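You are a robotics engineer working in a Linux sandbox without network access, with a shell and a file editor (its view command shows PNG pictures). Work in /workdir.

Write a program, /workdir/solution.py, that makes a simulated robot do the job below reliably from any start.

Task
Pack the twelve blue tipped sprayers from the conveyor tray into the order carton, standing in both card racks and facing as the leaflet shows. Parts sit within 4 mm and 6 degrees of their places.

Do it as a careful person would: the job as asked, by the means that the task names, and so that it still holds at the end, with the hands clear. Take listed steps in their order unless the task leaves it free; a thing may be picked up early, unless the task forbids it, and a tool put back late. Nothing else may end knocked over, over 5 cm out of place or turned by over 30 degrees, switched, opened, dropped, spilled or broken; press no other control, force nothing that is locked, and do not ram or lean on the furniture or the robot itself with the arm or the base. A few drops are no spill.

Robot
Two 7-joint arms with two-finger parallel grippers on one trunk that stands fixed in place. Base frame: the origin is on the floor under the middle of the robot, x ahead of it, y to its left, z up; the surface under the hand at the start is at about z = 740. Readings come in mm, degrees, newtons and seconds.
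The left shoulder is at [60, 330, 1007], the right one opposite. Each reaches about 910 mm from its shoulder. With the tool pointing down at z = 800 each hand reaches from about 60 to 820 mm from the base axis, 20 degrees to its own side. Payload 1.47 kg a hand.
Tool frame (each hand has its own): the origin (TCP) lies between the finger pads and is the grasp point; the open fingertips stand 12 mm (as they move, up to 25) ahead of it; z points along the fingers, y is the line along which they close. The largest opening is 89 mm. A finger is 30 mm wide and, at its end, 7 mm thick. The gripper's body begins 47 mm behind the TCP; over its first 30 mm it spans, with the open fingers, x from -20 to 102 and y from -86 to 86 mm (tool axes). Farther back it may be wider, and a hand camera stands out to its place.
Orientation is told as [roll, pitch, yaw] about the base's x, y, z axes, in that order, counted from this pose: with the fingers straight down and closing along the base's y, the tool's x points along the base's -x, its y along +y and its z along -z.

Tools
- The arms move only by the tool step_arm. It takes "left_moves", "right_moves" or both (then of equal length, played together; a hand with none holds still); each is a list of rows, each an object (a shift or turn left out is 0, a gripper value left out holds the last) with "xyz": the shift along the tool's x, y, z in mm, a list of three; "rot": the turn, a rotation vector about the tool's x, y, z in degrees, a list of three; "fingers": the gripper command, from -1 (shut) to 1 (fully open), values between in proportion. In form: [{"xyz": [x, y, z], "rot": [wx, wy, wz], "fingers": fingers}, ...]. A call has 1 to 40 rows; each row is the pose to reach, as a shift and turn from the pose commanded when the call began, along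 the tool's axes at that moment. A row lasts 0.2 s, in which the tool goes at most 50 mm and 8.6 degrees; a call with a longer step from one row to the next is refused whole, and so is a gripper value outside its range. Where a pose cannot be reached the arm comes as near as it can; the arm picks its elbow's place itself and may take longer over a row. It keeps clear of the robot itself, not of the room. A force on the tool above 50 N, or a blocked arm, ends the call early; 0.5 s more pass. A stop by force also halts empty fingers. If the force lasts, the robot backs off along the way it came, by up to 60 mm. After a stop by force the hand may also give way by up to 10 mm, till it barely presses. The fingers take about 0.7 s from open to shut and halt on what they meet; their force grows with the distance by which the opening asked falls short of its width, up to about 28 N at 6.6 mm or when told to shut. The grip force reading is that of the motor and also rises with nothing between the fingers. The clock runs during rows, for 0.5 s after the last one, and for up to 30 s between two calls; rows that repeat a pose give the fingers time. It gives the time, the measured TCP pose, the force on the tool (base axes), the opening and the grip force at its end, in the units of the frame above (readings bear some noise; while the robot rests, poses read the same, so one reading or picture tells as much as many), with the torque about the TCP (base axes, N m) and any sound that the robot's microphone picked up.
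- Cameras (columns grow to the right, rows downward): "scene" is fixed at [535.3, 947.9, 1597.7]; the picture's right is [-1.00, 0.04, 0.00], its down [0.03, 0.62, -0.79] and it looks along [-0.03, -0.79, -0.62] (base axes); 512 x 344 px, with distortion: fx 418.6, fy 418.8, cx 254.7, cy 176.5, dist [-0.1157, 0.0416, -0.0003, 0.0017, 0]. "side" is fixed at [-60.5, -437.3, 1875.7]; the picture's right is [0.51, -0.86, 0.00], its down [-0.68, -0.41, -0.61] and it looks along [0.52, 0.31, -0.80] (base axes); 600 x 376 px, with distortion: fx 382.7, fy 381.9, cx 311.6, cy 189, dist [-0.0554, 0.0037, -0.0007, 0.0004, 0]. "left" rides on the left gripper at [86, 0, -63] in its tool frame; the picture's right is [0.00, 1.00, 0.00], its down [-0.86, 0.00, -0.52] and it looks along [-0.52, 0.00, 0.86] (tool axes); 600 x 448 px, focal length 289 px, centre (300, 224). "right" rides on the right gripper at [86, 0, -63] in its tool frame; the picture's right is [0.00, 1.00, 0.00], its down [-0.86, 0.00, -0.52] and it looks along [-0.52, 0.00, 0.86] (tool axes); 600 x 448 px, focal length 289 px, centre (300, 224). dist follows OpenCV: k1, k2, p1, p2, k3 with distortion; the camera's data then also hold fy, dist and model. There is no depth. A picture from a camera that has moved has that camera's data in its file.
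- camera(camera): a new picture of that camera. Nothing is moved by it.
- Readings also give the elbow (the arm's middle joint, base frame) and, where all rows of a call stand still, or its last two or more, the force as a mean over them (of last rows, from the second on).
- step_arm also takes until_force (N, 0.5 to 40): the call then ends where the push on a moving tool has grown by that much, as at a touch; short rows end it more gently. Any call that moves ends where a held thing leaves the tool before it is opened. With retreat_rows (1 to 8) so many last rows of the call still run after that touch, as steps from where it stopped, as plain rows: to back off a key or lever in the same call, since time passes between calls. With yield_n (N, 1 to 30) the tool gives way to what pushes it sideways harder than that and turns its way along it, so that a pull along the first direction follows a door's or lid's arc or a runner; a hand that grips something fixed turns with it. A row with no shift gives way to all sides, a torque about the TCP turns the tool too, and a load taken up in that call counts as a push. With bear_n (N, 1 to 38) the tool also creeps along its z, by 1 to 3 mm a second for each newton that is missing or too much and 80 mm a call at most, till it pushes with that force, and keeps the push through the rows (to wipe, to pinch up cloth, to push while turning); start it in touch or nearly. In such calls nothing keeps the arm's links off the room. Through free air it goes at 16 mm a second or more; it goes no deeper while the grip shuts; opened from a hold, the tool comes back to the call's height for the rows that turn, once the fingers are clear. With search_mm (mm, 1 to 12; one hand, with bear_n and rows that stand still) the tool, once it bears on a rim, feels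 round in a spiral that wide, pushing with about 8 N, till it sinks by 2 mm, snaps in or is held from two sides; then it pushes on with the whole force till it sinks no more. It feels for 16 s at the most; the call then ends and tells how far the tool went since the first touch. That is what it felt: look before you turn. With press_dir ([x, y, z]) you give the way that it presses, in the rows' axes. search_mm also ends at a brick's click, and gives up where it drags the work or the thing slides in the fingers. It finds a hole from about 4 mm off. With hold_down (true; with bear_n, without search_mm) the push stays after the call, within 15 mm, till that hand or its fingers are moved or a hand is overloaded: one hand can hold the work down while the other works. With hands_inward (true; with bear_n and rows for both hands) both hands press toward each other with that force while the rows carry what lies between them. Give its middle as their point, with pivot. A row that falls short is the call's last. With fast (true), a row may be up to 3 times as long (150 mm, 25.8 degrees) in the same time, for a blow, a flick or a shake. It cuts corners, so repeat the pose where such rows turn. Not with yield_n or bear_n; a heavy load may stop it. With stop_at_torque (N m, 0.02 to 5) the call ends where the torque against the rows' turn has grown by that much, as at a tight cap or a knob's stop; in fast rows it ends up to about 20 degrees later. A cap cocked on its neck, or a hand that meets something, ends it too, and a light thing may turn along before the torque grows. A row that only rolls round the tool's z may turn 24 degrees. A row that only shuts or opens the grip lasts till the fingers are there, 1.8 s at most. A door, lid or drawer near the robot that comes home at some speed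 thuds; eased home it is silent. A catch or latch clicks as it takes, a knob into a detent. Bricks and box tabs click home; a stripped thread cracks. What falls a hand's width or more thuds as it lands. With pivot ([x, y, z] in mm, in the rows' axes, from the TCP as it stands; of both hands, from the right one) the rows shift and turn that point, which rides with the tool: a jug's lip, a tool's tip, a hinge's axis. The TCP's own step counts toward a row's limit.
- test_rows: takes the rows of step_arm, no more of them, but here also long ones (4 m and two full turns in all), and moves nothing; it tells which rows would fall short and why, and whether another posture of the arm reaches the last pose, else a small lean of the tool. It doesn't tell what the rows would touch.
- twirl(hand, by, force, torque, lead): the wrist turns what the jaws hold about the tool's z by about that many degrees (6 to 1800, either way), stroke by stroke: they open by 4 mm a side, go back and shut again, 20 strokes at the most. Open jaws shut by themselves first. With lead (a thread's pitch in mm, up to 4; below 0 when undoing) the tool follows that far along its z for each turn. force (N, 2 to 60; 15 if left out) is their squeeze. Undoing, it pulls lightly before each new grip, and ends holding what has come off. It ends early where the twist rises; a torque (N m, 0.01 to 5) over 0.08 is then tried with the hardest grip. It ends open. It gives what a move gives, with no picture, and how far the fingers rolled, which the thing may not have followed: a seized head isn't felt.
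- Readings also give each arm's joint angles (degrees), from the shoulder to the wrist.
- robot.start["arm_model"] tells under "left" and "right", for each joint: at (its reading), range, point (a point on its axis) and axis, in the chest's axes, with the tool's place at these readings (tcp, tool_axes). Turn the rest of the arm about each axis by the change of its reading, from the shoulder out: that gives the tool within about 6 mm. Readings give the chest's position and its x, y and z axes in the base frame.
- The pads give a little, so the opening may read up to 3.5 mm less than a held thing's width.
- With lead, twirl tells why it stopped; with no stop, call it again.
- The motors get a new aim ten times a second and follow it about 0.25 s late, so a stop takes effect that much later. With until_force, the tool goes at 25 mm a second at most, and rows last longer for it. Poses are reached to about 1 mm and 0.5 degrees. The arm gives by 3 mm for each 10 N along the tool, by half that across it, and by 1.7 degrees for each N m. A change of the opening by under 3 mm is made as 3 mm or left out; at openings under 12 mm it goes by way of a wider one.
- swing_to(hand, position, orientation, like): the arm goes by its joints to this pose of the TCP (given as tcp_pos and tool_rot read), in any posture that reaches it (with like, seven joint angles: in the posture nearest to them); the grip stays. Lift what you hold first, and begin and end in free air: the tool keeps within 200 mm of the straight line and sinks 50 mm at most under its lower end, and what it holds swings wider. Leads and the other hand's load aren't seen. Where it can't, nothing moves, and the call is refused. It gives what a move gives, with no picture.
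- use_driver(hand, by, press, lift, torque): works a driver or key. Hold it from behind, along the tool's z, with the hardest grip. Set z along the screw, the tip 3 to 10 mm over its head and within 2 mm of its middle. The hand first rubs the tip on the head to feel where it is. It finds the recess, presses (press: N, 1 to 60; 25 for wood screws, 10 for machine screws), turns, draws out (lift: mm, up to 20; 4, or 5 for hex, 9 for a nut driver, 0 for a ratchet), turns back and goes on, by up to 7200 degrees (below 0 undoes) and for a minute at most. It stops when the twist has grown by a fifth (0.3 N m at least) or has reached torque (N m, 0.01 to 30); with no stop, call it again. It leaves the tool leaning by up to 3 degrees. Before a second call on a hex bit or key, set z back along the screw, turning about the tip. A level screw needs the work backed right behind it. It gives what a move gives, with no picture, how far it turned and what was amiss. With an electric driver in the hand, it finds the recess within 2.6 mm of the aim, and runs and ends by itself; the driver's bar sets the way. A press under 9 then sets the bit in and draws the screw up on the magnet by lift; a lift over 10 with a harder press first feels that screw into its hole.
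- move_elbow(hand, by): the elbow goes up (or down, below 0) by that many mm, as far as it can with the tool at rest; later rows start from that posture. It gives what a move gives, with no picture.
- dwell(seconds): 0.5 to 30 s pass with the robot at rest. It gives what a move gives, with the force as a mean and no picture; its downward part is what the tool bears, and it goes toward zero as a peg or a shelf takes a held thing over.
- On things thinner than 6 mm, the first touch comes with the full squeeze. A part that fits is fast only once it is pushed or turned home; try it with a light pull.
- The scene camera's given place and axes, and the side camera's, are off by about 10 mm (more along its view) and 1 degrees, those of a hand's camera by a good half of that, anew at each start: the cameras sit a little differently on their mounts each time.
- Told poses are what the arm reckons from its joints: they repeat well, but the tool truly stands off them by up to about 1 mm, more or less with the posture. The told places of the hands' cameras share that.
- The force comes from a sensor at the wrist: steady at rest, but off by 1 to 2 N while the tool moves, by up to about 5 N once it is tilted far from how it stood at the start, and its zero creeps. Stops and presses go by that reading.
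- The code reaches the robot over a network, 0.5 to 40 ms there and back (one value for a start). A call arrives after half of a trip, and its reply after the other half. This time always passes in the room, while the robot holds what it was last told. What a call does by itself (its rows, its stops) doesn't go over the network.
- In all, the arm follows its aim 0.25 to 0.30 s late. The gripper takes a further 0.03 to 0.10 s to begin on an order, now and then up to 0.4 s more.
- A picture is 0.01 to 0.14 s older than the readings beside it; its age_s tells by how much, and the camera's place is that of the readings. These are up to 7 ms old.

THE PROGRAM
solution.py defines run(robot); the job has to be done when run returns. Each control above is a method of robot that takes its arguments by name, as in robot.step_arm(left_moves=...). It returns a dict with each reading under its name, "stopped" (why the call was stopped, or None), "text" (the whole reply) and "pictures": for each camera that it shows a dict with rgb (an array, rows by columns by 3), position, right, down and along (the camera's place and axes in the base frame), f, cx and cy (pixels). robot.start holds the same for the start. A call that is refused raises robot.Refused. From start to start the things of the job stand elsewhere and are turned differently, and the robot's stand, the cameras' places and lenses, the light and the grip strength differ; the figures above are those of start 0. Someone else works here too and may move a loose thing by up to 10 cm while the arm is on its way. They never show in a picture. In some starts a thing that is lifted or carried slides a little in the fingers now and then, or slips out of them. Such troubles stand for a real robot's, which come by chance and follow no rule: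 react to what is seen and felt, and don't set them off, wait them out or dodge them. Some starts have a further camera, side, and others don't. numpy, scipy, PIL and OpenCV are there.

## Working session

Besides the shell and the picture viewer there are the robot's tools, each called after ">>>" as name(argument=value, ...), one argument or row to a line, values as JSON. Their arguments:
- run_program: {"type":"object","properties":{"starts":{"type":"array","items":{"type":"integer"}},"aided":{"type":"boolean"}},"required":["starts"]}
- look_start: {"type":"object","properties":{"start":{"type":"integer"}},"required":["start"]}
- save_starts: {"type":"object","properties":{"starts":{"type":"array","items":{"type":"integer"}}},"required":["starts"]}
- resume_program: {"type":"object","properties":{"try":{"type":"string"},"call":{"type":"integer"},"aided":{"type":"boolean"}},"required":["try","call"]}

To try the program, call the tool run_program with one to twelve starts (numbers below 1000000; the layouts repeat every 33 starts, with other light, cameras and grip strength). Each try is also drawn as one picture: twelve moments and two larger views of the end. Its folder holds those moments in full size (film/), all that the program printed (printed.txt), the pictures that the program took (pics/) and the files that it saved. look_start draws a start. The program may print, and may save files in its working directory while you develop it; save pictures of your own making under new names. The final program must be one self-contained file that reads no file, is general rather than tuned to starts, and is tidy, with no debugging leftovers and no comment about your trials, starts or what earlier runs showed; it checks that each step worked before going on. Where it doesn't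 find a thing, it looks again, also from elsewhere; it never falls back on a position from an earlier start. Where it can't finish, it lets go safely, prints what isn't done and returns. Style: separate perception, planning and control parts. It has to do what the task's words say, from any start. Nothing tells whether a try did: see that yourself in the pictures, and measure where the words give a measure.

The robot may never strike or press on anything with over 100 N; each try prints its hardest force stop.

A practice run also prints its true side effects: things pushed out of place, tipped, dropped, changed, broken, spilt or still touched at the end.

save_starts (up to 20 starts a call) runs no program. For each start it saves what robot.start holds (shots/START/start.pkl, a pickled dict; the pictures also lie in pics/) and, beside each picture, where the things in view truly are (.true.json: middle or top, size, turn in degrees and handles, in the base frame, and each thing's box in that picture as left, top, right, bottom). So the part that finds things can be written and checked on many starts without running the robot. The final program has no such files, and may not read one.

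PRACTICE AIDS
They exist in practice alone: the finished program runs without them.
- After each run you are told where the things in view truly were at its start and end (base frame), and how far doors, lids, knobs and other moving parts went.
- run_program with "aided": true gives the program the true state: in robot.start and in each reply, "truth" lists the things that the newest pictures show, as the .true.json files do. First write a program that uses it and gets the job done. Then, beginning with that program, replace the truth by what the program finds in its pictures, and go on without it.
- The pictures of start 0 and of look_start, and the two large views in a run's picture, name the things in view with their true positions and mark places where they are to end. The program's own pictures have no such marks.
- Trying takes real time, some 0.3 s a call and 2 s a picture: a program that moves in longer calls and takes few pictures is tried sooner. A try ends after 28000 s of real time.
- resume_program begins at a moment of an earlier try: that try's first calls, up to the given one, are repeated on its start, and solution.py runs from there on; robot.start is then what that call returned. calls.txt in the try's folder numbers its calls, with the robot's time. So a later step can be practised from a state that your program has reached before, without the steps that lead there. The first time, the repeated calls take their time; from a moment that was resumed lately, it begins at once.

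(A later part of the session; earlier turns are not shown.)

>>> run_program(
  starts=[3,9,14,10,19,7,17,0,1,2,5,18],
  aided=true,
)

```text
start 3: the program ran to its end; ended at 175 s after 108 calls; force stops 0; side effects: none; picture: runs/017_start3/film.png
truly, at the start (base frame, mm): card rack middle [624.0, -288.0, 809.0], turned -98.0 degrees; blue tipped short sprayer middle [464.0, 289.0, 850.0], turned -94.0 degrees; blue tipped short sprayer middle [520.0, 289.0, 850.0], turned -87.0 degrees; blue tipped short sprayer middle [630.0, 289.0, 850.0], turned -91.0 degrees; blue tipped short sprayer middle [684.0, 289.0, 850.0], turned -93.0 degrees; blue tipped short sprayer middle [520.0, 202.0, 850.0], turned -88.0 degrees; blue tipped short sprayer middle [575.0, 202.0, 850.0], turned -90.0 degrees; card rack middle [582.0, -582.0, 809.0], turned 133.0 degrees; blue tipped short sprayer middle [630.0, 202.0, 850.0], turned -92.0 degrees; blue tipped short sprayer middle [684.0, 202.0, 850.0], turned -94.0 degrees; blue tipped short sprayer middle [465.0, 115.0, 850.0], turned -87.0 degrees; blue tipped short sprayer middle [520.0, 115.0, 850.0], turned -89.0 degrees; blue tipped short sprayer middle [575.0, 115.0, 850.0], turned -91.0 degrees; blue tipped short sprayer middle [686.0, 115.0, 850.0], turned -86.0 degrees; order carton near flap middle [412.0, -100.0, 837.0], turned to 172.0 degrees (shut -90.0, open 172.0); order carton right flap middle [585.0, -210.0, 842.0], turned to 172.0 degrees (shut -90.0, open 172.0)
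truly, at the end (base frame, mm): card rack middle [586.0, -52.0, 815.0], turned -90.0 degrees; blue tipped short sprayer middle [464.0, 289.0, 850.0], turned -94.0 degrees; blue tipped short sprayer middle [520.0, 289.0, 850.0], turned -87.0 degrees; blue tipped short sprayer middle [630.0, 289.0, 850.0], turned -91.0 degrees; blue tipped short sprayer middle [684.0, 289.0, 850.0], turned -93.0 degrees; blue tipped short sprayer middle [520.0, 202.0, 850.0], turned -88.0 degrees; blue tipped short sprayer middle [575.0, 202.0, 850.0], turned -90.0 degrees; card rack middle [586.0, -150.0, 815.0], turned 90.0 degrees; blue tipped short sprayer middle [630.0, 202.0, 850.0], turned -92.0 degrees; blue tipped short sprayer middle [684.0, 202.0, 850.0], turned -94.0 degrees; blue tipped short sprayer middle [465.0, 115.0, 850.0], turned -87.0 degrees; blue tipped short sprayer middle [520.0, 115.0, 850.0], turned -89.0 degrees; blue tipped short sprayer middle [575.0, 115.0, 850.0], turned -91.0 degrees; blue tipped short sprayer middle [686.0, 115.0, 850.0], turned -86.0 degrees; red tipped short sprayer middle [575.0, 289.0, 850.0], turned -89.0 degrees; green tipped short sprayer middle [465.0, 202.0, 850.0], turned -86.0 degrees
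truly, parts that move: order carton near flap turns from -90 (shut) to 172 (open) degrees: 172 at the start, 172 to 172 on the way, 172 at the end; order carton right flap turns from -90 (shut) to 172 (open) degrees: 172 at the start, 172 to 172.7 on the way, 172.7 at the end; order carton left flap turns from -90 (shut) to 172 (open) degrees: 172 at the start, 172 to 172 on the way, 172 at the end; order carton far flap turns from -90 (shut) to 172 (open) degrees: 172 at the start, 172 to 172 on the way, 172 at the end
Trouble: the right arm did not get where it should
Not done: sprayer 6 from the near end of the left rack; sprayer 6 from the near end of the right rack; sprayer 5 from the near end of the left rack; sprayer 5 from the near end of the right rack; sprayer 4 from the near end of the left rack; sprayer 4 from the near end of the right rack; sprayer 3 from the near end of the right rack; sprayer 3 from the near end of the left rack; sprayer 2 from the near end of the right rack; sprayer 2 from the near end of the left rack; sprayer 1 from the near end of the right rack; sprayer 1 from the near end of the left rack
eft_hand
    self.take_sprayer(self.left, self.tray.pop(0), fit_upright_sprayer)
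    ~~~~~~~~~~~~~~~~~^^^^^^^^^^^^^^^^^^^^^^^^^^^^^^^^^^^^^^^^^^^^^^^^^^
  File "solution.py", line 1291, in take_sprayer
    sprayer = self.look_at_sprayer(arm, seat, fit)
  File "solution.py", line 1252, in look_at_sprayer
    way = [within_reach(arm.hand, shift(0, 0, 150) @ seat @ SPRAYER_GRIP)] * (flat_distance(arm.pose, seat) > 60)
          ~~~~~~~~~~~~~~~~~~~~~~~~~~~~~~~~~~~~~~~~~~~~~~~~~~~~~~~~~~~~~~~~~^~~~~~~~~~~~~~~~~~~~~~~~~~~~~~~~~~~~~~
TypeError: can't multiply sequence by non-int of type 'numpy.bool'

start 9: the program ran to its end; ended at 173 s after 115 calls; force stops 0; side effects: none; picture: runs/017_start9/film.png
truly, at the start (base frame, mm): card rack middle [684.0, -341.0, 809.0], turned -98.0 degrees; blue tipped short sprayer middle [564.0, 289.0, 850.0], turned -94.0 degrees; blue tipped short sprayer middle [620.0, 289.0, 850.0], turned -87.0 degrees; blue tipped short sprayer middle [730.0, 289.0, 850.0], turned -91.0 degrees; blue tipped short sprayer middle [784.0, 289.0, 850.0], turned -93.0 degrees; blue tipped short sprayer middle [620.0, 202.0, 850.0], turned -88.0 degrees; blue tipped short sprayer middle [675.0, 202.0, 850.0], turned -90.0 degrees; card rack middle [723.0, -520.0, 809.0], turned 91.0 degrees; blue tipped short sprayer middle [730.0, 202.0, 850.0], turned -92.0 degrees; blue tipped short sprayer middle [784.0, 202.0, 850.0], turned -94.0 degrees; blue tipped short sprayer middle [565.0, 115.0, 850.0], turned -87.0 degrees; blue tipped short sprayer middle [620.0, 115.0, 850.0], turned -89.0 degrees; blue tipped short sprayer middle [675.0, 115.0, 850.0], turned -91.0 degrees; blue tipped short sprayer middle [786.0, 115.0, 850.0], turned -86.0 degrees; green tipped short sprayer middle [565.0, 202.0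, 850.0], turned -86.0 degrees; order carton near flap middle [512.0, -100.0, 837.0], turned to 172.0 degrees (shut -90.0, open 172.0)
truly, at the end (base frame, mm): card rack middle [684.0, -52.0, 815.0], turned -90.0 degrees; blue tipped short sprayer middle [564.0, 289.0, 850.0], turned -94.0 degrees; blue tipped short sprayer middle [620.0, 289.0, 850.0], turned -87.0 degrees; blue tipped short sprayer middle [730.0, 289.0, 850.0], turned -91.0 degrees; blue tipped short sprayer middle [784.0, 289.0, 850.0], turned -93.0 degrees; blue tipped short sprayer middle [620.0, 202.0, 850.0], turned -88.0 degrees; blue tipped short sprayer middle [675.0, 202.0, 850.0], turned -90.0 degrees; card rack middle [685.0, -149.0, 815.0], turned 90.0 degrees; blue tipped short sprayer middle [730.0, 202.0, 850.0], turned -92.0 degrees; blue tipped short sprayer middle [784.0, 202.0, 850.0], turned -94.0 degrees; blue tipped short sprayer middle [565.0, 115.0, 850.0], turned -87.0 degrees; blue tipped short sprayer middle [620.0, 115.0, 850.0], turned -89.0 degrees; blue tipped short sprayer middle [675.0, 115.0, 850.0], turned -91.0 degrees; blue tipped short sprayer middle [786.0, 115.0, 850.0], turned -86.0 degrees; green tipped short sprayer middle [565.0, 202.0, 850.0], turned -86.0 degrees; red tipped short sprayer middle [675.0, 289.0, 850.0], turned -89.0 degrees
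truly, parts that move: order carton near flap turns from -90 (shut) to 172 (open) degrees: 172 at the start, 172 to 172 on the way, 172 at the end; order carton right flap turns from -90 (shut) to 172 (open) degrees: 172 at the start, 172 to 172 on the way, 172 at the end; order carton left flap turns from -90 (shut) to 172 (open) degrees: 172 at the start, 172 to 172 on the way, 172 at the end
Not done: sprayer 6 from the near end of the left rack; sprayer 6 from the near end of the right rack; sprayer 5 from the near end of the left rack; sprayer 5 from the near end of the right rack; sprayer 4 from the near end of the left rack; sprayer 4 from the near end of the right rack; sprayer 3 from the near end of the right rack; sprayer 3 from the near end of the left rack; sprayer 2 from the near end of the right rack; sprayer 2 from the near end of the left rack; sprayer 1 from the near end of the right rack; sprayer 1 from the near end of the left rack
eft_hand
    self.take_sprayer(self.left, self.tray.pop(0), fit_upright_sprayer)
    ~~~~~~~~~~~~~~~~~^^^^^^^^^^^^^^^^^^^^^^^^^^^^^^^^^^^^^^^^^^^^^^^^^^
  File "solution.py", line 1291, in take_sprayer
    sprayer = self.look_at_sprayer(arm, seat, fit)
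  File "solution.py", line 1252, in look_at_sprayer
    way = [within_reach(arm.hand, shift(0, 0, 150) @ seat @ SPRAYER_GRIP)] * (flat_distance(arm.pose, seat) > 60)
          ~~~~~~~~~~~~~~~~~~~~~~~~~~~~~~~~~~~~~~~~~~~~~~~~~~~~~~~~~~~~~~~~~^~~~~~~~~~~~~~~~~~~~~~~~~~~~~~~~~~~~~~
TypeError: can't multiply sequence by non-int of type 'numpy.bool'

start 14: the program ran to its end; ended at 146 s after 94 calls; force stops 0; side effects: none; picture: runs/017_start14/film.png
truly, at the start (base frame, mm): card rack middle [698.0, -289.0, 809.0], turned -91.0 degrees; blue tipped short sprayer middle [564.0, 339.0, 850.0], turned -94.0 degrees; blue tipped short sprayer middle [620.0, 339.0, 850.0], turned -87.0 degrees; blue tipped short sprayer middle [730.0, 339.0, 850.0], turned -91.0 degrees; blue tipped short sprayer middle [785.0, 339.0, 850.0], turned -93.0 degrees; blue tipped short sprayer middle [620.0, 252.0, 850.0], turned -88.0 degrees; blue tipped short sprayer middle [675.0, 252.0, 850.0], turned -90.0 degrees; card rack middle [716.0, -444.0, 809.0], turned -96.0 degrees; blue tipped short sprayer middle [730.0, 252.0, 850.0], turned -92.0 degrees; blue tipped short sprayer middle [784.0, 252.0, 850.0], turned -94.0 degrees; blue tipped short sprayer middle [565.0, 165.0, 850.0], turned -87.0 degrees; blue tipped short sprayer middle [620.0, 165.0, 850.0], turned -89.0 degrees; blue tipped short sprayer middle [675.0, 165.0, 850.0], turned -91.0 degrees; blue tipped short sprayer middle [786.0, 165.0, 850.0], turned -86.0 degrees; order carton near flap middle [512.0, -50.0, 837.0], turned to 172.0 degrees (shut -90.0, open 172.0); order carton right flap middle [685.0, -160.0, 842.0], turned to 172.0 degrees (shut -90.0, open 172.0)
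truly, at the end (base frame, mm): card rack middle [686.0, -2.0, 815.0], turned -90.0 degrees; blue tipped short sprayer middle [564.0, 339.0, 850.0], turned -94.0 degrees; blue tipped short sprayer middle [620.0, 339.0, 850.0], turned -87.0 degrees; blue tipped short sprayer middle [730.0, 339.0, 850.0], turned -91.0 degrees; blue tipped short sprayer middle [785.0, 339.0, 850.0], turned -93.0 degrees; blue tipped short sprayer middle [620.0, 252.0, 850.0], turned -88.0 degrees; blue tipped short sprayer middle [675.0, 252.0, 850.0], turned -90.0 degrees; card rack middle [686.0, -99.0, 815.0], turned -90.0 degrees; blue tipped short sprayer middle [730.0, 252.0, 850.0], turned -92.0 degrees; blue tipped short sprayer middle [784.0, 252.0, 850.0], turned -94.0 degrees; blue tipped short sprayer middle [565.0, 165.0, 850.0], turned -87.0 degrees; blue tipped short sprayer middle [620.0, 165.0, 850.0], turned -89.0 degrees; blue tipped short sprayer middle [675.0, 165.0, 850.0], turned -91.0 degrees; blue tipped short sprayer middle [786.0, 165.0, 850.0], turned -86.0 degrees; green tipped short sprayer middle [566.0, 252.0, 850.0], turned -86.0 degrees; red tipped short sprayer middle [675.0, 339.0, 850.0], turned -89.0 degrees
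truly, parts that move: order carton near flap turns from -90 (shut) to 172 (open) degrees: 172 at the start, 172 to 172 on the way, 172 at the end; order carton right flap turns from -90 (shut) to 172 (open) degrees: 172 at the start, 172 to 172 on the way, 172 at the end; order carton left flap turns from -90 (shut) to 172 (open) degrees: 172 at the start, 172 to 172 on the way, 172 at the end
Not done: sprayer 6 from the near end of the left rack; sprayer 6 from the near end of the right rack; sprayer 5 from the near end of the left rack; sprayer 5 from the near end of the right rack; sprayer 4 from the near end of the left rack; sprayer 4 from the near end of the right rack; sprayer 3 from the near end of the right rack; sprayer 3 from the near end of the left rack; sprayer 2 from the near end of the right rack; sprayer 2 from the near end of the left rack; sprayer 1 from the near end of the right rack; sprayer 1 from the near end of the left rack
eft_hand
    self.take_sprayer(self.left, self.tray.pop(0), fit_upright_sprayer)
    ~~~~~~~~~~~~~~~~~^^^^^^^^^^^^^^^^^^^^^^^^^^^^^^^^^^^^^^^^^^^^^^^^^^
  File "solution.py", line 1291, in take_sprayer
    sprayer = self.look_at_sprayer(arm, seat, fit)
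  File "solution.py", line 1252, in look_at_sprayer
    way = [within_reach(arm.hand, shift(0, 0, 150) @ seat @ SPRAYER_GRIP)] * (flat_distance(arm.pose, seat) > 60)
          ~~~~~~~~~~~~~~~~~~~~~~~~~~~~~~~~~~~~~~~~~~~~~~~~~~~~~~~~~~~~~~~~~^~~~~~~~~~~~~~~~~~~~~~~~~~~~~~~~~~~~~~
TypeError: can't multiply sequence by non-int of type 'numpy.bool'

start 10: the program ran to its end; ended at 184 s after 118 calls; force stops 0; side effects: none; picture: runs/017_start10/film.png
truly, at the start (base frame, mm): card rack middle [683.0, -261.0, 809.0], turned 87.0 degrees; blue tipped short sprayer middle [564.0, 339.0, 850.0], turned -94.0 degrees; blue tipped short sprayer middle [620.0, 339.0, 850.0], turned -87.0 degrees; blue tipped short sprayer middle [730.0, 339.0, 850.0], turned -91.0 degrees; blue tipped short sprayer middle [785.0, 339.0, 850.0], turned -93.0 degrees; blue tipped short sprayer middle [620.0, 252.0, 850.0], turned -88.0 degrees; blue tipped short sprayer middle [675.0, 252.0, 850.0], turned -90.0 degrees; card rack middle [691.0, -424.0, 809.0], turned 94.0 degrees; blue tipped short sprayer middle [730.0, 252.0, 850.0], turned -92.0 degrees; blue tipped short sprayer middle [784.0, 252.0, 850.0], turned -94.0 degrees; blue tipped short sprayer middle [565.0, 165.0, 850.0], turned -87.0 degrees; blue tipped short sprayer middle [620.0, 165.0, 850.0], turned -89.0 degrees; blue tipped short sprayer middle [675.0, 165.0, 850.0], turned -91.0 degrees; blue tipped short sprayer middle [786.0, 165.0, 850.0], turned -86.0 degrees; order carton near flap middle [512.0, -50.0, 837.0], turned to 172.0 degrees (shut -90.0, open 172.0); green tipped short sprayer middle [566.0, 252.0, 850.0], turned -86.0 degrees
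truly, at the end (base frame, mm): card rack middle [685.0, 0.0, 815.0], turned 90.0 degrees; blue tipped short sprayer middle [564.0, 339.0, 850.0], turned -94.0 degrees; blue tipped short sprayer middle [620.0, 339.0, 850.0], turned -87.0 degrees; blue tipped short sprayer middle [730.0, 339.0, 850.0], turned -91.0 degrees; blue tipped short sprayer middle [785.0, 339.0, 850.0], turned -93.0 degrees; blue tipped short sprayer middle [620.0, 252.0, 850.0], turned -88.0 degrees; blue tipped short sprayer middle [675.0, 252.0, 850.0], turned -90.0 degrees; card rack middle [686.0, -98.0, 815.0], turned 90.0 degrees; blue tipped short sprayer middle [730.0, 252.0, 850.0], turned -92.0 degrees; blue tipped short sprayer middle [784.0, 252.0, 850.0], turned -94.0 degrees; blue tipped short sprayer middle [565.0, 165.0, 850.0], turned -87.0 degrees; blue tipped short sprayer middle [620.0, 165.0, 850.0], turned -89.0 degrees; blue tipped short sprayer middle [675.0, 165.0, 850.0], turned -91.0 degrees; blue tipped short sprayer middle [786.0, 165.0, 850.0], turned -86.0 degrees; green tipped short sprayer middle [566.0, 252.0, 850.0], turned -86.0 degrees; red tipped short sprayer middle [675.0, 339.0, 850.0], turned -89.0 degrees
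truly, parts that move: order carton near flap turns from -90 (shut) to 172 (open) degrees: 172 at the start, 172 to 172 on the way, 172 at the end; order carton right flap turns from -90 (shut) to 172 (open) degrees: 172 at the start, 172 to 172 on the way, 172 at the end; order carton left flap turns from -90 (shut) to 172 (open) degrees: 172 at the start, 172 to 172 on the way, 172 at the end
Not done: sprayer 6 from the near end of the left rack; sprayer 6 from the near end of the right rack; sprayer 5 from the near end of the left rack; sprayer 5 from the near end of the right rack; sprayer 4 from the near end of the left rack; sprayer 4 from the near end of the right rack; sprayer 3 from the near end of the right rack; sprayer 3 from the near end of the left rack; sprayer 2 from the near end of the right rack; sprayer 2 from the near end of the left rack; sprayer 1 from the near end of the right rack; sprayer 1 from the near end of the left rack
eft_hand
    self.take_sprayer(self.left, self.tray.pop(0), fit_upright_sprayer)
    ~~~~~~~~~~~~~~~~~^^^^^^^^^^^^^^^^^^^^^^^^^^^^^^^^^^^^^^^^^^^^^^^^^^
  File "solution.py", line 1291, in take_sprayer
    sprayer = self.look_at_sprayer(arm, seat, fit)
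  File "solution.py", line 1252, in look_at_sprayer
    way = [within_reach(arm.hand, shift(0, 0, 150) @ seat @ SPRAYER_GRIP)] * (flat_distance(arm.pose, seat) > 60)
          ~~~~~~~~~~~~~~~~~~~~~~~~~~~~~~~~~~~~~~~~~~~~~~~~~~~~~~~~~~~~~~~~~^~~~~~~~~~~~~~~~~~~~~~~~~~~~~~~~~~~~~~
TypeError: can't multiply sequence by non-int of type 'numpy.bool'

start 19: the program ran to its end; ended at 217 s after 150 calls; force stops 0; side effects: none; picture: runs/017_start19/film.png
truly, at the start (base frame, mm): card rack middle [727.0, -338.0, 809.0], turned -89.0 degrees; blue tipped short sprayer middle [564.0, 289.0, 850.0], turned -94.0 degrees; blue tipped short sprayer middle [620.0, 289.0, 850.0], turned -87.0 degrees; blue tipped short sprayer middle [730.0, 289.0, 850.0], turned -91.0 degrees; blue tipped short sprayer middle [784.0, 289.0, 850.0], turned -93.0 degrees; blue tipped short sprayer middle [620.0, 202.0, 850.0], turned -88.0 degrees; blue tipped short sprayer middle [675.0, 202.0, 850.0], turned -90.0 degrees; card rack middle [667.0, -484.0, 809.0], turned -101.0 degrees; blue tipped short sprayer middle [730.0, 202.0, 850.0], turned -92.0 degrees; blue tipped short sprayer middle [784.0, 202.0, 850.0], turned -94.0 degrees; blue tipped short sprayer middle [565.0, 115.0, 850.0], turned -87.0 degrees; blue tipped short sprayer middle [620.0, 115.0, 850.0], turned -89.0 degrees; blue tipped short sprayer middle [675.0, 115.0, 850.0], turned -91.0 degrees; blue tipped short sprayer middle [786.0, 115.0, 850.0], turned -86.0 degrees; green tipped short sprayer middle [565.0, 202.0, 850.0], turned -86.0 degrees; order carton near flap middle [512.0, -100.0, 837.0], turned to 172.0 degrees (shut -90.0, open 172.0)
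truly, at the end (base frame, mm): card rack middle [578.0, -577.0, 809.0], turned -112.0 degrees; blue tipped short sprayer middle [564.0, 289.0, 850.0], turned -94.0 degrees; blue tipped short sprayer middle [620.0, 289.0, 850.0], turned -87.0 degrees; blue tipped short sprayer middle [730.0, 289.0, 850.0], turned -91.0 degrees; blue tipped short sprayer middle [784.0, 289.0, 850.0], turned -93.0 degrees; blue tipped short sprayer middle [620.0, 202.0, 850.0], turned -88.0 degrees; blue tipped short sprayer middle [675.0, 202.0, 850.0], turned -90.0 degrees; card rack middle [670.0, -479.0, 809.0], turned -103.0 degrees; blue tipped short sprayer middle [730.0, 202.0, 850.0], turned -92.0 degrees; blue tipped short sprayer middle [784.0, 202.0, 850.0], turned -94.0 degrees; blue tipped short sprayer middle [565.0, 115.0, 850.0], turned -87.0 degrees; blue tipped short sprayer middle [620.0, 115.0, 850.0], turned -89.0 degrees; blue tipped short sprayer middle [675.0, 115.0, 850.0], turned -91.0 degrees; blue tipped short sprayer middle [786.0, 115.0, 850.0], turned -86.0 degrees; green tipped short sprayer middle [565.0, 202.0, 850.0], turned -86.0 degrees; red tipped short sprayer middle [675.0, 289.0, 850.0], turned -89.0 degrees
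truly, parts that move: order carton near flap turns from -90 (shut) to 172 (open) degrees: 172 at the start, 172 to 172.1 on the way, 172.1 at the end; order carton right flap turns from -90 (shut) to 172 (open) degrees: 172 at the start, 172 to 172.1 on the way, 172.1 at the end; order carton left flap turns from -90 (shut) to 172 (open) degrees: 172 at the start, 172 to 172.1 on the way, 172.1 at the end; order carton far flap turns from -90 (shut) to 172 (open) degrees: 172 at the start, 172 to 172 on the way, 172 at the end
Trouble: a rack is no longer where it was
Trouble: a rack is no longer where it was
Trouble: a rack does not go down to the carton's floor
Trouble: a rack is no longer where it was
Trouble: a rack is no longer where it was
Trouble: a rack is no longer where it was
Not done: left rack; right rack; sprayer 6 from the near end of the left rack; sprayer 6 from the near end of the right rack; sprayer 5 from the near end of the left rack; sprayer 5 from the near end of the right rack; sprayer 4 from the near end of the left rack; sprayer 4 from the near end of the right rack; sprayer 3 from the near end of the right rack; sprayer 3 from the near end of the left rack; sprayer 2 from the near end of the right rack; sprayer 2 from the near end of the left rack; sprayer 1 from the near end of the right rack; sprayer 1 from the near end of the left rack

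start 7: the program ran to its end; ended at 498 s after 338 calls; force stops 0; side effects: none; picture: runs/017_start7/film.png
truly, at the start (base frame, mm): card rack middle [611.0, -185.0, 809.0], turned -90.0 degrees; blue tipped short sprayer middle [414.0, 389.0, 850.0], turned -94.0 degrees; blue tipped short sprayer middle [470.0, 389.0, 850.0], turned -87.0 degrees; blue tipped short sprayer middle [580.0, 389.0, 850.0], turned -91.0 degrees; blue tipped short sprayer middle [634.0, 389.0, 850.0], turned -93.0 degrees; blue tipped short sprayer middle [470.0, 302.0, 850.0], turned -88.0 degrees; blue tipped short sprayer middle [525.0, 302.0, 850.0], turned -90.0 degrees; card rack middle [523.0, -405.0, 809.0], turned -83.0 degrees; blue tipped short sprayer middle [580.0, 302.0, 850.0], turned -92.0 degrees; blue tipped short sprayer middle [634.0, 302.0, 850.0], turned -94.0 degrees; blue tipped short sprayer middle [415.0, 215.0, 850.0], turned -87.0 degrees; blue tipped short sprayer middle [470.0, 215.0, 850.0], turned -89.0 degrees; blue tipped short sprayer middle [525.0, 215.0, 850.0], turned -91.0 degrees; blue tipped short sprayer middle [635.0, 215.0, 850.0], turned -86.0 degrees; green tipped short sprayer middle [415.0, 302.0, 850.0], turned -86.0 degrees; order carton near flap middle [362.0, 0.0, 837.0], turned to 172.0 degrees (shut -90.0, open 172.0)
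truly, at the end (base frame, mm): card rack middle [621.0, -182.0, 809.0], turned -90.0 degrees; blue tipped short sprayer middle [414.0, 389.0, 850.0], turned -94.0 degrees; blue tipped short sprayer middle [470.0, 389.0, 850.0], turned -87.0 degrees; blue tipped short sprayer middle [580.0, 389.0, 850.0], turned -91.0 degrees; blue tipped short sprayer middle [634.0, 389.0, 850.0], turned -93.0 degrees; blue tipped short sprayer middle [470.0, 302.0, 850.0], turned -88.0 degrees; blue tipped short sprayer middle [525.0, 302.0, 850.0], turned -90.0 degrees; card rack middle [532.0, 48.0, 815.0], turned -90.0 degrees; blue tipped short sprayer middle [580.0, 302.0, 850.0], turned -92.0 degrees; blue tipped short sprayer middle [634.0, 302.0, 850.0], turned -94.0 degrees; blue tipped short sprayer middle [415.0, 215.0, 850.0], turned -87.0 degrees; blue tipped short sprayer middle [470.0, 215.0, 850.0], turned -89.0 degrees; blue tipped short sprayer middle [525.0, 215.0, 850.0], turned -91.0 degrees; blue tipped short sprayer middle [635.0, 215.0, 850.0], turned -86.0 degrees; red tipped short sprayer middle [525.0, 389.0, 850.0], turned -89.0 degrees; green tipped short sprayer middle [415.0, 302.0, 850.0], turned -86.0 degrees
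truly, parts that move: order carton near flap turns from -90 (shut) to 172 (open) degrees: 172 at the start, 172 to 172.1 on the way, 172.1 at the end; order carton right flap turns from -90 (shut) to 172 (open) degrees: 172 at the start, 172 to 172.2 on the way, 172.2 at the end; order carton left flap turns from -90 (shut) to 172 (open) degrees: 172 at the start, 172 to 172.2 on the way, 172.2 at the end; order carton far flap turns from -90 (shut) to 172 (open) degrees: 172 at the start, 172 to 172.2 on the way, 172.2 at the end
Trouble: a rack does not go down to the carton's floor
Trouble: a rack does not go down to the carton's floor
Trouble: a rack does not go down to the carton's floor
Trouble: a rack does not go down to the carton's floor
Trouble: a rack does not go down to the carton's floor
Trouble: a rack does not go down to the carton's floor
Not done: right rack; sprayer 6 from the near end of the left rack; sprayer 6 from the near end of the right rack; sprayer 5 from the near end of the left rack; sprayer 5 from the near end of the right rack; sprayer 4 from the near end of the left rack; sprayer 4 from the near end of the right rack; sprayer 3 from the near end of the right rack; sprayer 3 from the near end of the left rack; sprayer 2 from the near end of the right rack; sprayer 2 from the near end of the left rack; sprayer 1 from the near end of the right rack; sprayer 1 from the near end of the left rack

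start 17: the program ran to its end; ended at 146 s after 100 calls; force stops 0; side effects: none; picture: runs/017_start17/film.png
truly, at the start (base frame, mm): card rack middle [552.0, -264.0, 809.0], turned -94.0 degrees; blue tipped short sprayer middle [414.0, 339.0, 850.0], turned -94.0 degrees; blue tipped short sprayer middle [470.0, 339.0, 850.0], turned -87.0 degrees; blue tipped short sprayer middle [580.0, 339.0, 850.0], turned -91.0 degrees; blue tipped short sprayer middle [635.0, 339.0, 850.0], turned -93.0 degrees; blue tipped short sprayer middle [470.0, 252.0, 850.0], turned -88.0 degrees; blue tipped short sprayer middle [525.0, 252.0, 850.0], turned -90.0 degrees; card rack middle [518.0, -498.0, 809.0], turned 75.0 degrees; blue tipped short sprayer middle [580.0, 252.0, 850.0], turned -92.0 degrees; blue tipped short sprayer middle [634.0, 252.0, 850.0], turned -94.0 degrees; blue tipped short sprayer middle [415.0, 165.0, 850.0], turned -87.0 degrees; blue tipped short sprayer middle [470.0, 165.0, 850.0], turned -89.0 degrees; blue tipped short sprayer middle [525.0, 165.0, 850.0], turned -91.0 degrees; blue tipped short sprayer middle [636.0, 165.0, 850.0], turned -86.0 degrees; green tipped short sprayer middle [416.0, 252.0, 850.0], turned -86.0 degrees; red tipped short sprayer middle [525.0, 339.0, 850.0], turned -89.0 degrees
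truly, at the end (base frame, mm): card rack middle [537.0, -2.0, 815.0], turned -90.0 degrees; blue tipped short sprayer middle [414.0, 339.0, 850.0], turned -94.0 degrees; blue tipped short sprayer middle [470.0, 339.0, 850.0], turned -87.0 degrees; blue tipped short sprayer middle [580.0, 339.0, 850.0], turned -91.0 degrees; blue tipped short sprayer middle [635.0, 339.0, 850.0], turned -93.0 degrees; blue tipped short sprayer middle [470.0, 252.0, 850.0], turned -88.0 degrees; blue tipped short sprayer middle [525.0, 252.0, 850.0], turned -90.0 degrees; card rack middle [535.0, -99.0, 815.0], turned 90.0 degrees; blue tipped short sprayer middle [580.0, 252.0, 850.0], turned -92.0 degrees; blue tipped short sprayer middle [634.0, 252.0, 850.0], turned -94.0 degrees; blue tipped short sprayer middle [415.0, 165.0, 850.0], turned -87.0 degrees; blue tipped short sprayer middle [470.0, 165.0, 850.0], turned -89.0 degrees; blue tipped short sprayer middle [525.0, 165.0, 850.0], turned -91.0 degrees; blue tipped short sprayer middle [636.0, 165.0, 850.0], turned -86.0 degrees; red tipped short sprayer middle [525.0, 339.0, 850.0], turned -89.0 degrees; green tipped short sprayer middle [416.0, 252.0, 850.0], turned -86.0 degrees
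truly, parts that move: order carton right flap turns from -90 (shut) to 172 (open) degrees: 172 at the start, 172 to 172 on the way, 172 at the end; order carton left flap turns from -90 (shut) to 172 (open) degrees: 172 at the start, 172 to 172 on the way, 172 at the end; order carton near flap turns from -90 (shut) to 172 (open) degrees: 172 at the start, 172 to 172 on the way, 172 at the end
Not done: sprayer 6 from the near end of the left rack; sprayer 6 from the near end of the right rack; sprayer 5 from the near end of the left rack; sprayer 5 from the near end of the right rack; sprayer 4 from the near end of the left rack; sprayer 4 from the near end of the right rack; sprayer 3 from the near end of the right rack; sprayer 3 from the near end of the left rack; sprayer 2 from the near end of the right rack; sprayer 2 from the near end of the left rack; sprayer 1 from the near end of the right rack; sprayer 1 from the near end of the left rack
eft_hand
    self.take_sprayer(self.left, self.tray.pop(0), fit_upright_sprayer)
    ~~~~~~~~~~~~~~~~~^^^^^^^^^^^^^^^^^^^^^^^^^^^^^^^^^^^^^^^^^^^^^^^^^^
  File "solution.py", line 1291, in take_sprayer
    sprayer = self.look_at_sprayer(arm, seat, fit)
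  File "solution.py", line 1252, in look_at_sprayer
    way = [within_reach(arm.hand, shift(0, 0, 150) @ seat @ SPRAYER_GRIP)] * (flat_distance(arm.pose, seat) > 60)
          ~~~~~~~~~~~~~~~~~~~~~~~~~~~~~~~~~~~~~~~~~~~~~~~~~~~~~~~~~~~~~~~~~^~~~~~~~~~~~~~~~~~~~~~~~~~~~~~~~~~~~~~
TypeError: can't multiply sequence by non-int of type 'numpy.bool'

start 0: the program ran to its end; ended at 243 s after 176 calls; force stops 0; side effects: none; picture: runs/017_start0/film.png
truly, at the start (base frame, mm): card rack middle [626.0, -359.0, 809.0], turned -96.0 degrees; blue tipped short sprayer middle [512.0, 257.0, 850.0], turned -94.0 degrees; blue tipped short sprayer middle [568.0, 257.0, 850.0], turned -87.0 degrees; blue tipped short sprayer middle [677.0, 258.0, 850.0], turned -91.0 degrees; blue tipped short sprayer middle [732.0, 259.0, 850.0], turned -93.0 degrees; blue tipped short sprayer middle [568.0, 170.0, 850.0], turned -88.0 degrees; blue tipped short sprayer middle [623.0, 171.0, 850.0], turned -90.0 degrees; card rack middle [635.0, -612.0, 809.0], turned -134.0 degrees; blue tipped short sprayer middle [678.0, 171.0, 850.0], turned -92.0 degrees; blue tipped short sprayer middle [733.0, 172.0, 850.0], turned -94.0 degrees; blue tipped short sprayer middle [514.0, 83.0, 850.0], turned -87.0 degrees; blue tipped short sprayer middle [569.0, 83.0, 850.0], turned -89.0 degrees; blue tipped short sprayer middle [624.0, 84.0, 850.0], turned -91.0 degrees; blue tipped short sprayer middle [734.0, 85.0, 850.0], turned -86.0 degrees; order carton near flap middle [462.0, -150.0, 837.0], turned to 172.0 degrees (shut -90.0, open 172.0); order carton right flap middle [635.0, -260.0, 842.0], turned to 172.0 degrees (shut -90.0, open 172.0)
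truly, at the end (base frame, mm): card rack middle [635.0, -101.0, 815.0], turned -90.0 degrees; blue tipped short sprayer middle [512.0, 257.0, 850.0], turned -94.0 degrees; blue tipped short sprayer middle [568.0, 257.0, 850.0], turned -87.0 degrees; blue tipped short sprayer middle [677.0, 258.0, 850.0], turned -91.0 degrees; blue tipped short sprayer middle [732.0, 259.0, 850.0], turned -93.0 degrees; blue tipped short sprayer middle [568.0, 170.0, 850.0], turned -88.0 degrees; blue tipped short sprayer middle [623.0, 171.0, 850.0], turned -90.0 degrees; card rack middle [620.0, -630.0, 787.0], turned 17.0 degrees; blue tipped short sprayer middle [678.0, 171.0, 850.0], turned -92.0 degrees; blue tipped short sprayer middle [733.0, 172.0, 850.0], turned -94.0 degrees; blue tipped short sprayer middle [514.0, 83.0, 850.0], turned -87.0 degrees; blue tipped short sprayer middle [569.0, 83.0, 850.0], turned -89.0 degrees; blue tipped short sprayer middle [624.0, 84.0, 850.0], turned -91.0 degrees; blue tipped short sprayer middle [734.0, 85.0, 850.0], turned -86.0 degrees; red tipped short sprayer middle [623.0, 258.0, 850.0], turned -89.0 degrees; green tipped short sprayer middle [514.0, 170.0, 850.0], turned -86.0 degrees
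truly, parts that move: order carton near flap turns from -90 (shut) to 172 (open) degrees: 172 at the start, 172 to 172 on the way, 172 at the end; order carton right flap turns from -90 (shut) to 172 (open) degrees: 172 at the start, 172 to 174 on the way, 174 at the end; order carton left flap turns from -90 (shut) to 172 (open) degrees: 172 at the start, 172 to 172 on the way, 172 at the end
Trouble: a rack does not go into the carton
Trouble: no rack was found on the table
Trouble: no rack was found on the table
Trouble: no rack was found on the table
Trouble: no rack was found on the table
Trouble: no rack was found on the table
Not done: right rack; sprayer 6 from the near end of the left rack; sprayer 6 from the near end of the right rack; sprayer 5 from the near end of the left rack; sprayer 5 from the near end of the right rack; sprayer 4 from the near end of the left rack; sprayer 4 from the near end of the right rack; sprayer 3 from the near end of the right rack; sprayer 3 from the near end of the left rack; sprayer 2 from the near end of the right rack; sprayer 2 from the near end of the left rack; sprayer 1 from the near end of the right rack; sprayer 1 from the near end of the left rack

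start 1: the program ran to its end; ended at 146 s after 94 calls; force stops 0; side effects: none; picture: runs/017_start1/film.png
truly, at the start (base frame, mm): card rack middle [620.0, -228.0, 809.0], turned -86.0 degrees; blue tipped short sprayer middle [464.0, 389.0, 850.0], turned -94.0 degrees; blue tipped short sprayer middle [520.0, 389.0, 850.0], turned -87.0 degrees; blue tipped short sprayer middle [630.0, 389.0, 850.0], turned -91.0 degrees; blue tipped short sprayer middle [685.0, 389.0, 850.0], turned -93.0 degrees; blue tipped short sprayer middle [520.0, 302.0, 850.0], turned -88.0 degrees; blue tipped short sprayer middle [575.0, 302.0, 850.0], turned -90.0 degrees; card rack middle [561.0, -444.0, 809.0], turned -109.0 degrees; blue tipped short sprayer middle [630.0, 302.0, 850.0], turned -92.0 degrees; blue tipped short sprayer middle [684.0, 302.0, 850.0], turned -94.0 degrees; blue tipped short sprayer middle [465.0, 215.0, 850.0], turned -87.0 degrees; blue tipped short sprayer middle [520.0, 215.0, 850.0], turned -89.0 degrees; blue tipped short sprayer middle [575.0, 215.0, 850.0], turned -91.0 degrees; blue tipped short sprayer middle [686.0, 215.0, 850.0], turned -86.0 degrees; order carton near flap middle [412.0, 0.0, 837.0], turned to 172.0 degrees (shut -90.0, open 172.0); order carton right flap middle [585.0, -110.0, 842.0], turned to 172.0 degrees (shut -90.0, open 172.0)
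truly, at the end (base frame, mm): card rack middle [585.0, 47.0, 815.0], turned -90.0 degrees; blue tipped short sprayer middle [464.0, 389.0, 850.0], turned -94.0 degrees; blue tipped short sprayer middle [520.0, 389.0, 850.0], turned -87.0 degrees; blue tipped short sprayer middle [630.0, 389.0, 850.0], turned -91.0 degrees; blue tipped short sprayer middle [685.0, 389.0, 850.0], turned -93.0 degrees; blue tipped short sprayer middle [520.0, 302.0, 850.0], turned -88.0 degrees; blue tipped short sprayer middle [575.0, 302.0, 850.0], turned -90.0 degrees; card rack middle [585.0, -50.0, 815.0], turned -90.0 degrees; blue tipped short sprayer middle [630.0, 302.0, 850.0], turned -92.0 degrees; blue tipped short sprayer middle [684.0, 302.0, 850.0], turned -94.0 degrees; blue tipped short sprayer middle [465.0, 215.0, 850.0], turned -87.0 degrees; blue tipped short sprayer middle [520.0, 215.0, 850.0], turned -89.0 degrees; blue tipped short sprayer middle [575.0, 215.0, 850.0], turned -91.0 degrees; blue tipped short sprayer middle [686.0, 215.0, 850.0], turned -86.0 degrees; green tipped short sprayer middle [466.0, 302.0, 850.0], turned -86.0 degrees; red tipped short sprayer middle [575.0, 389.0, 850.0], turned -89.0 degrees
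truly, parts that move: order carton near flap turns from -90 (shut) to 172 (open) degrees: 172 at the start, 172 to 172 on the way, 172 at the end; order carton right flap turns from -90 (shut) to 172 (open) degrees: 172 at the start, 172 to 172 on the way, 172 at the end; order carton left flap turns from -90 (shut) to 172 (open) degrees: 172 at the start, 172 to 172 on the way, 172 at the end
Not done: sprayer 6 from the near end of the left rack; sprayer 6 from the near end of the right rack; sprayer 5 from the near end of the left rack; sprayer 5 from the near end of the right rack; sprayer 4 from the near end of the left rack; sprayer 4 from the near end of the right rack; sprayer 3 from the near end of the right rack; sprayer 3 from the near end of the left rack; sprayer 2 from the near end of the right rack; sprayer 2 from the near end of the left rack; sprayer 1 from the near end of the right rack; sprayer 1 from the near end of the left rack
eft_hand
    self.take_sprayer(self.left, self.tray.pop(0), fit_upright_sprayer)
    ~~~~~~~~~~~~~~~~~^^^^^^^^^^^^^^^^^^^^^^^^^^^^^^^^^^^^^^^^^^^^^^^^^^
  File "solution.py", line 1291, in take_sprayer
    sprayer = self.look_at_sprayer(arm, seat, fit)
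  File "solution.py", line 1252, in look_at_sprayer
    way = [within_reach(arm.hand, shift(0, 0, 150) @ seat @ SPRAYER_GRIP)] * (flat_distance(arm.pose, seat) > 60)
          ~~~~~~~~~~~~~~~~~~~~~~~~~~~~~~~~~~~~~~~~~~~~~~~~~~~~~~~~~~~~~~~~~^~~~~~~~~~~~~~~~~~~~~~~~~~~~~~~~~~~~~~
TypeError: can't multiply sequence by non-int of type 'numpy.bool'

start 2: the program ran to its end; ended at 147 s after 96 calls; force stops 0; side effects: none; picture: runs/017_start2/film.png
truly, at the start (base frame, mm): card rack middle [665.0, -406.0, 809.0], turned -85.0 degrees; blue tipped short sprayer middle [464.0, 189.0, 850.0], turned -94.0 degrees; blue tipped short sprayer middle [520.0, 189.0, 850.0], turned -87.0 degrees; blue tipped short sprayer middle [630.0, 189.0, 850.0], turned -91.0 degrees; blue tipped short sprayer middle [685.0, 189.0, 850.0], turned -93.0 degrees; blue tipped short sprayer middle [520.0, 102.0, 850.0], turned -88.0 degrees; blue tipped short sprayer middle [575.0, 102.0, 850.0], turned -90.0 degrees; card rack middle [710.0, -587.0, 809.0], turned 105.0 degrees; blue tipped short sprayer middle [630.0, 102.0, 850.0], turned -92.0 degrees; blue tipped short sprayer middle [684.0, 102.0, 850.0], turned -94.0 degrees; blue tipped short sprayer middle [465.0, 15.0, 850.0], turned -87.0 degrees; blue tipped short sprayer middle [520.0, 15.0, 850.0], turned -89.0 degrees; blue tipped short sprayer middle [575.0, 15.0, 850.0], turned -91.0 degrees; blue tipped short sprayer middle [686.0, 15.0, 850.0], turned -86.0 degrees; order carton near flap middle [412.0, -200.0, 837.0], turned to 172.0 degrees (shut -90.0, open 172.0); order carton left flap middle [585.0, -90.0, 842.0], turned to 172.0 degrees (shut -90.0, open 172.0)
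truly, at the end (base frame, mm): card rack middle [586.0, -152.0, 815.0], turned -90.0 degrees; blue tipped short sprayer middle [464.0, 189.0, 850.0], turned -94.0 degrees; blue tipped short sprayer middle [520.0, 189.0, 850.0], turned -87.0 degrees; blue tipped short sprayer middle [630.0, 189.0, 850.0], turned -91.0 degrees; blue tipped short sprayer middle [685.0, 189.0, 850.0], turned -93.0 degrees; blue tipped short sprayer middle [520.0, 102.0, 850.0], turned -88.0 degrees; blue tipped short sprayer middle [575.0, 102.0, 850.0], turned -90.0 degrees; card rack middle [585.0, -249.0, 815.0], turned 90.0 degrees; blue tipped short sprayer middle [630.0, 102.0, 850.0], turned -92.0 degrees; blue tipped short sprayer middle [684.0, 102.0, 850.0], turned -94.0 degrees; blue tipped short sprayer middle [465.0, 15.0, 850.0], turned -87.0 degrees; blue tipped short sprayer middle [520.0, 15.0, 850.0], turned -89.0 degrees; blue tipped short sprayer middle [575.0, 15.0, 850.0], turned -91.0 degrees; blue tipped short sprayer middle [686.0, 15.0, 850.0], turned -86.0 degrees; order carton right flap middle [585.0, -310.0, 842.0], turned to 172.0 degrees (shut -90.0, open 172.0); red tipped short sprayer middle [575.0, 189.0, 850.0], turned -89.0 degrees
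truly, parts that move: order carton near flap turns from -90 (shut) to 172 (open) degrees: 172 at the start, 172 to 172 on the way, 172 at the end; order carton left flap turns from -90 (shut) to 172 (open) degrees: 172 at the start, 172 to 172 on the way, 172 at the end; order carton right flap turns from -90 (shut) to 172 (open) degrees: 172 at the start, 172 to 172 on the way, 172 at the end; order carton far flap turns from -90 (shut) to 172 (open) degrees: 172 at the start, 172 to 172 on the way, 172 at the end
Not done: sprayer 6 from the near end of the left rack; sprayer 6 from the near end of the right rack; sprayer 5 from the near end of the left rack; sprayer 5 from the near end of the right rack; sprayer 4 from the near end of the left rack; sprayer 4 from the near end of the right rack; sprayer 3 from the near end of the right rack; sprayer 3 from the near end of the left rack; sprayer 2 from the near end of the right rack; sprayer 2 from the near end of the left rack; sprayer 1 from the near end of the right rack; sprayer 1 from the near end of the left rack
eft_hand
    self.take_sprayer(self.left, self.tray.pop(0), fit_upright_sprayer)
    ~~~~~~~~~~~~~~~~~^^^^^^^^^^^^^^^^^^^^^^^^^^^^^^^^^^^^^^^^^^^^^^^^^^
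  File "solution.py", line 1291, in take_sprayer
    sprayer = self.look_at_sprayer(arm, seat, fit)
  File "solution.py", line 1252, in look_at_sprayer
    way = [within_reach(arm.hand, shift(0, 0, 150) @ seat @ SPRAYER_GRIP)] * (flat_distance(arm.pose, seat) > 60)
          ~~~~~~~~~~~~~~~~~~~~~~~~~~~~~~~~~~~~~~~~~~~~~~~~~~~~~~~~~~~~~~~~~^~~~~~~~~~~~~~~~~~~~~~~~~~~~~~~~~~~~~~
TypeError: can't multiply sequence by non-int of type 'numpy.bool'

start 5: the program ran to its end; ended at 151 s after 96 calls; force stops 0; side effects: none; picture: runs/017_start5/film.png
truly, at the start (base frame, mm): card rack middle [609.0, -454.0, 809.0], turned -75.0 degrees; blue tipped short sprayer middle [464.0, 189.0, 850.0], turned -94.0 degrees; blue tipped short sprayer middle [520.0, 189.0, 850.0], turned -87.0 degrees; blue tipped short sprayer middle [630.0, 189.0, 850.0], turned -91.0 degrees; blue tipped short sprayer middle [685.0, 189.0, 850.0], turned -93.0 degrees; blue tipped short sprayer middle [520.0, 102.0, 850.0], turned -88.0 degrees; blue tipped short sprayer middle [575.0, 102.0, 850.0], turned -90.0 degrees; card rack middle [571.0, -648.0, 809.0], turned 99.0 degrees; blue tipped short sprayer middle [630.0, 102.0, 850.0], turned -92.0 degrees; blue tipped short sprayer middle [684.0, 102.0, 850.0], turned -94.0 degrees; blue tipped short sprayer middle [465.0, 15.0, 850.0], turned -87.0 degrees; blue tipped short sprayer middle [520.0, 15.0, 850.0], turned -89.0 degrees; blue tipped short sprayer middle [575.0, 15.0, 850.0], turned -91.0 degrees; blue tipped short sprayer middle [686.0, 15.0, 850.0], turned -86.0 degrees; green tipped short sprayer middle [466.0, 102.0, 850.0], turned -86.0 degrees; order carton near flap middle [412.0, -200.0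, 837.0], turned to 172.0 degrees (shut -90.0, open 172.0)
truly, at the end (base frame, mm): card rack middle [586.0, -152.0, 815.0], turned -90.0 degrees; blue tipped short sprayer middle [464.0, 189.0, 850.0], turned -94.0 degrees; blue tipped short sprayer middle [520.0, 189.0, 850.0], turned -87.0 degrees; blue tipped short sprayer middle [630.0, 189.0, 850.0], turned -91.0 degrees; blue tipped short sprayer middle [685.0, 189.0, 850.0], turned -93.0 degrees; blue tipped short sprayer middle [520.0, 102.0, 850.0], turned -88.0 degrees; blue tipped short sprayer middle [575.0, 102.0, 850.0], turned -90.0 degrees; card rack middle [585.0, -249.0, 815.0], turned 90.0 degrees; blue tipped short sprayer middle [630.0, 102.0, 850.0], turned -92.0 degrees; blue tipped short sprayer middle [684.0, 102.0, 850.0], turned -94.0 degrees; blue tipped short sprayer middle [465.0, 15.0, 850.0], turned -87.0 degrees; blue tipped short sprayer middle [520.0, 15.0, 850.0], turned -89.0 degrees; blue tipped short sprayer middle [575.0, 15.0, 850.0], turned -91.0 degrees; blue tipped short sprayer middle [686.0, 15.0, 850.0], turned -86.0 degrees; order carton right flap middle [585.0, -310.0, 842.0], turned to 172.0 degrees (shut -90.0, open 172.0); red tipped short sprayer middle [575.0, 189.0, 850.0], turned -89.0 degrees
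truly, parts that move: order carton near flap turns from -90 (shut) to 172 (open) degrees: 172 at the start, 172 to 172 on the way, 172 at the end; order carton right flap turns from -90 (shut) to 172 (open) degrees: 172 at the start, 172 to 172 on the way, 172 at the end; order carton left flap turns from -90 (shut) to 172 (open) degrees: 172 at the start, 172 to 172 on the way, 172 at the end; order carton far flap turns from -90 (shut) to 172 (open) degrees: 172 at the start, 172 to 172 on the way, 172 at the end
Not done: sprayer 6 from the near end of the left rack; sprayer 6 from the near end of the right rack; sprayer 5 from the near end of the left rack; sprayer 5 from the near end of the right rack; sprayer 4 from the near end of the left rack; sprayer 4 from the near end of the right rack; sprayer 3 from the near end of the right rack; sprayer 3 from the near end of the left rack; sprayer 2 from the near end of the right rack; sprayer 2 from the near end of the left rack; sprayer 1 from the near end of the right rack; sprayer 1 from the near end of the left rack
eft_hand
    self.take_sprayer(self.left, self.tray.pop(0), fit_upright_sprayer)
    ~~~~~~~~~~~~~~~~~^^^^^^^^^^^^^^^^^^^^^^^^^^^^^^^^^^^^^^^^^^^^^^^^^^
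  File "solution.py", line 1291, in take_sprayer
    sprayer = self.look_at_sprayer(arm, seat, fit)
  File "solution.py", line 1252, in look_at_sprayer
    way = [within_reach(arm.hand, shift(0, 0, 150) @ seat @ SPRAYER_GRIP)] * (flat_distance(arm.pose, seat) > 60)
          ~~~~~~~~~~~~~~~~~~~~~~~~~~~~~~~~~~~~~~~~~~~~~~~~~~~~~~~~~~~~~~~~~^~~~~~~~~~~~~~~~~~~~~~~~~~~~~~~~~~~~~~
TypeError: can't multiply sequence by non-int of type 'numpy.bool'

start 18: the program ran to its end; ended at 144 s after 94 calls; force stops 0; side effects: none; picture: runs/017_start18/film.png
truly, at the start (base frame, mm): card rack middle [683.0, -383.0, 809.0], turned -111.0 degrees; blue tipped short sprayer middle [514.0, 239.0, 850.0], turned -94.0 degrees; blue tipped short sprayer middle [570.0, 239.0, 850.0], turned -87.0 degrees; blue tipped short sprayer middle [680.0, 239.0, 850.0], turned -91.0 degrees; blue tipped short sprayer middle [735.0, 239.0, 850.0], turned -93.0 degrees; blue tipped short sprayer middle [570.0, 152.0, 850.0], turned -88.0 degrees; blue tipped short sprayer middle [625.0, 152.0, 850.0], turned -90.0 degrees; card rack middle [673.0, -611.0, 809.0], turned -77.0 degrees; blue tipped short sprayer middle [680.0, 152.0, 850.0], turned -92.0 degrees; blue tipped short sprayer middle [734.0, 152.0, 850.0], turned -94.0 degrees; blue tipped short sprayer middle [515.0, 65.0, 850.0], turned -87.0 degrees; blue tipped short sprayer middle [570.0, 65.0, 850.0], turned -89.0 degrees; blue tipped short sprayer middle [625.0, 65.0, 850.0], turned -91.0 degrees; blue tipped short sprayer middle [736.0, 65.0, 850.0], turned -86.0 degrees; order carton near flap middle [462.0, -150.0, 837.0], turned to 172.0 degrees (shut -90.0, open 172.0); order carton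 right flap middle [635.0, -260.0, 842.0], turned to 172.0 degrees (shut -90.0, open 172.0)
truly, at the end (base frame, mm): card rack middle [636.0, -103.0, 815.0], turned -90.0 degrees; blue tipped short sprayer middle [514.0, 239.0, 850.0], turned -94.0 degrees; blue tipped short sprayer middle [570.0, 239.0, 850.0], turned -87.0 degrees; blue tipped short sprayer middle [680.0, 239.0, 850.0], turned -91.0 degrees; blue tipped short sprayer middle [735.0, 239.0, 850.0], turned -93.0 degrees; blue tipped short sprayer middle [570.0, 152.0, 850.0], turned -88.0 degrees; blue tipped short sprayer middle [625.0, 152.0, 850.0], turned -90.0 degrees; card rack middle [635.0, -200.0, 815.0], turned -90.0 degrees; blue tipped short sprayer middle [680.0, 152.0, 850.0], turned -92.0 degrees; blue tipped short sprayer middle [734.0, 152.0, 850.0], turned -94.0 degrees; blue tipped short sprayer middle [515.0, 65.0, 850.0], turned -87.0 degrees; blue tipped short sprayer middle [570.0, 65.0, 850.0], turned -89.0 degrees; blue tipped short sprayer middle [625.0, 65.0, 850.0], turned -91.0 degrees; blue tipped short sprayer middle [736.0, 65.0, 850.0], turned -86.0 degrees; red tipped short sprayer middle [625.0, 239.0, 850.0], turned -89.0 degrees; green tipped short sprayer middle [516.0, 152.0, 850.0], turned -86.0 degrees
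truly, parts that move: order carton near flap turns from -90 (shut) to 172 (open) degrees: 172 at the start, 172 to 172 on the way, 172 at the end; order carton right flap turns from -90 (shut) to 172 (open) degrees: 172 at the start, 172 to 172 on the way, 172 at the end; order carton left flap turns from -90 (shut) to 172 (open) degrees: 172 at the start, 172 to 172 on the way, 172 at the end; order carton far flap turns from -90 (shut) to 172 (open) degrees: 172 at the start, 172 to 172 on the way, 172 at the end
Not done: sprayer 6 from the near end of the left rack; sprayer 6 from the near end of the right rack; sprayer 5 from the near end of the left rack; sprayer 5 from the near end of the right rack; sprayer 4 from the near end of the left rack; sprayer 4 from the near end of the right rack; sprayer 3 from the near end of the right rack; sprayer 3 from the near end of the left rack; sprayer 2 from the near end of the right rack; sprayer 2 from the near end of the left rack; sprayer 1 from the near end of the right rack; sprayer 1 from the near end of the left rack
eft_hand
    self.take_sprayer(self.left, self.tray.pop(0), fit_upright_sprayer)
    ~~~~~~~~~~~~~~~~~^^^^^^^^^^^^^^^^^^^^^^^^^^^^^^^^^^^^^^^^^^^^^^^^^^
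  File "solution.py", line 1291, in take_sprayer
    sprayer = self.look_at_sprayer(arm, seat, fit)
  File "solution.py", line 1252, in look_at_sprayer
    way = [within_reach(arm.hand, shift(0, 0, 150) @ seat @ SPRAYER_GRIP)] * (flat_distance(arm.pose, seat) > 60)
          ~~~~~~~~~~~~~~~~~~~~~~~~~~~~~~~~~~~~~~~~~~~~~~~~~~~~~~~~~~~~~~~~~^~~~~~~~~~~~~~~~~~~~~~~~~~~~~~~~~~~~~~
TypeError: can't multiply sequence by non-int of type 'numpy.bool'
```

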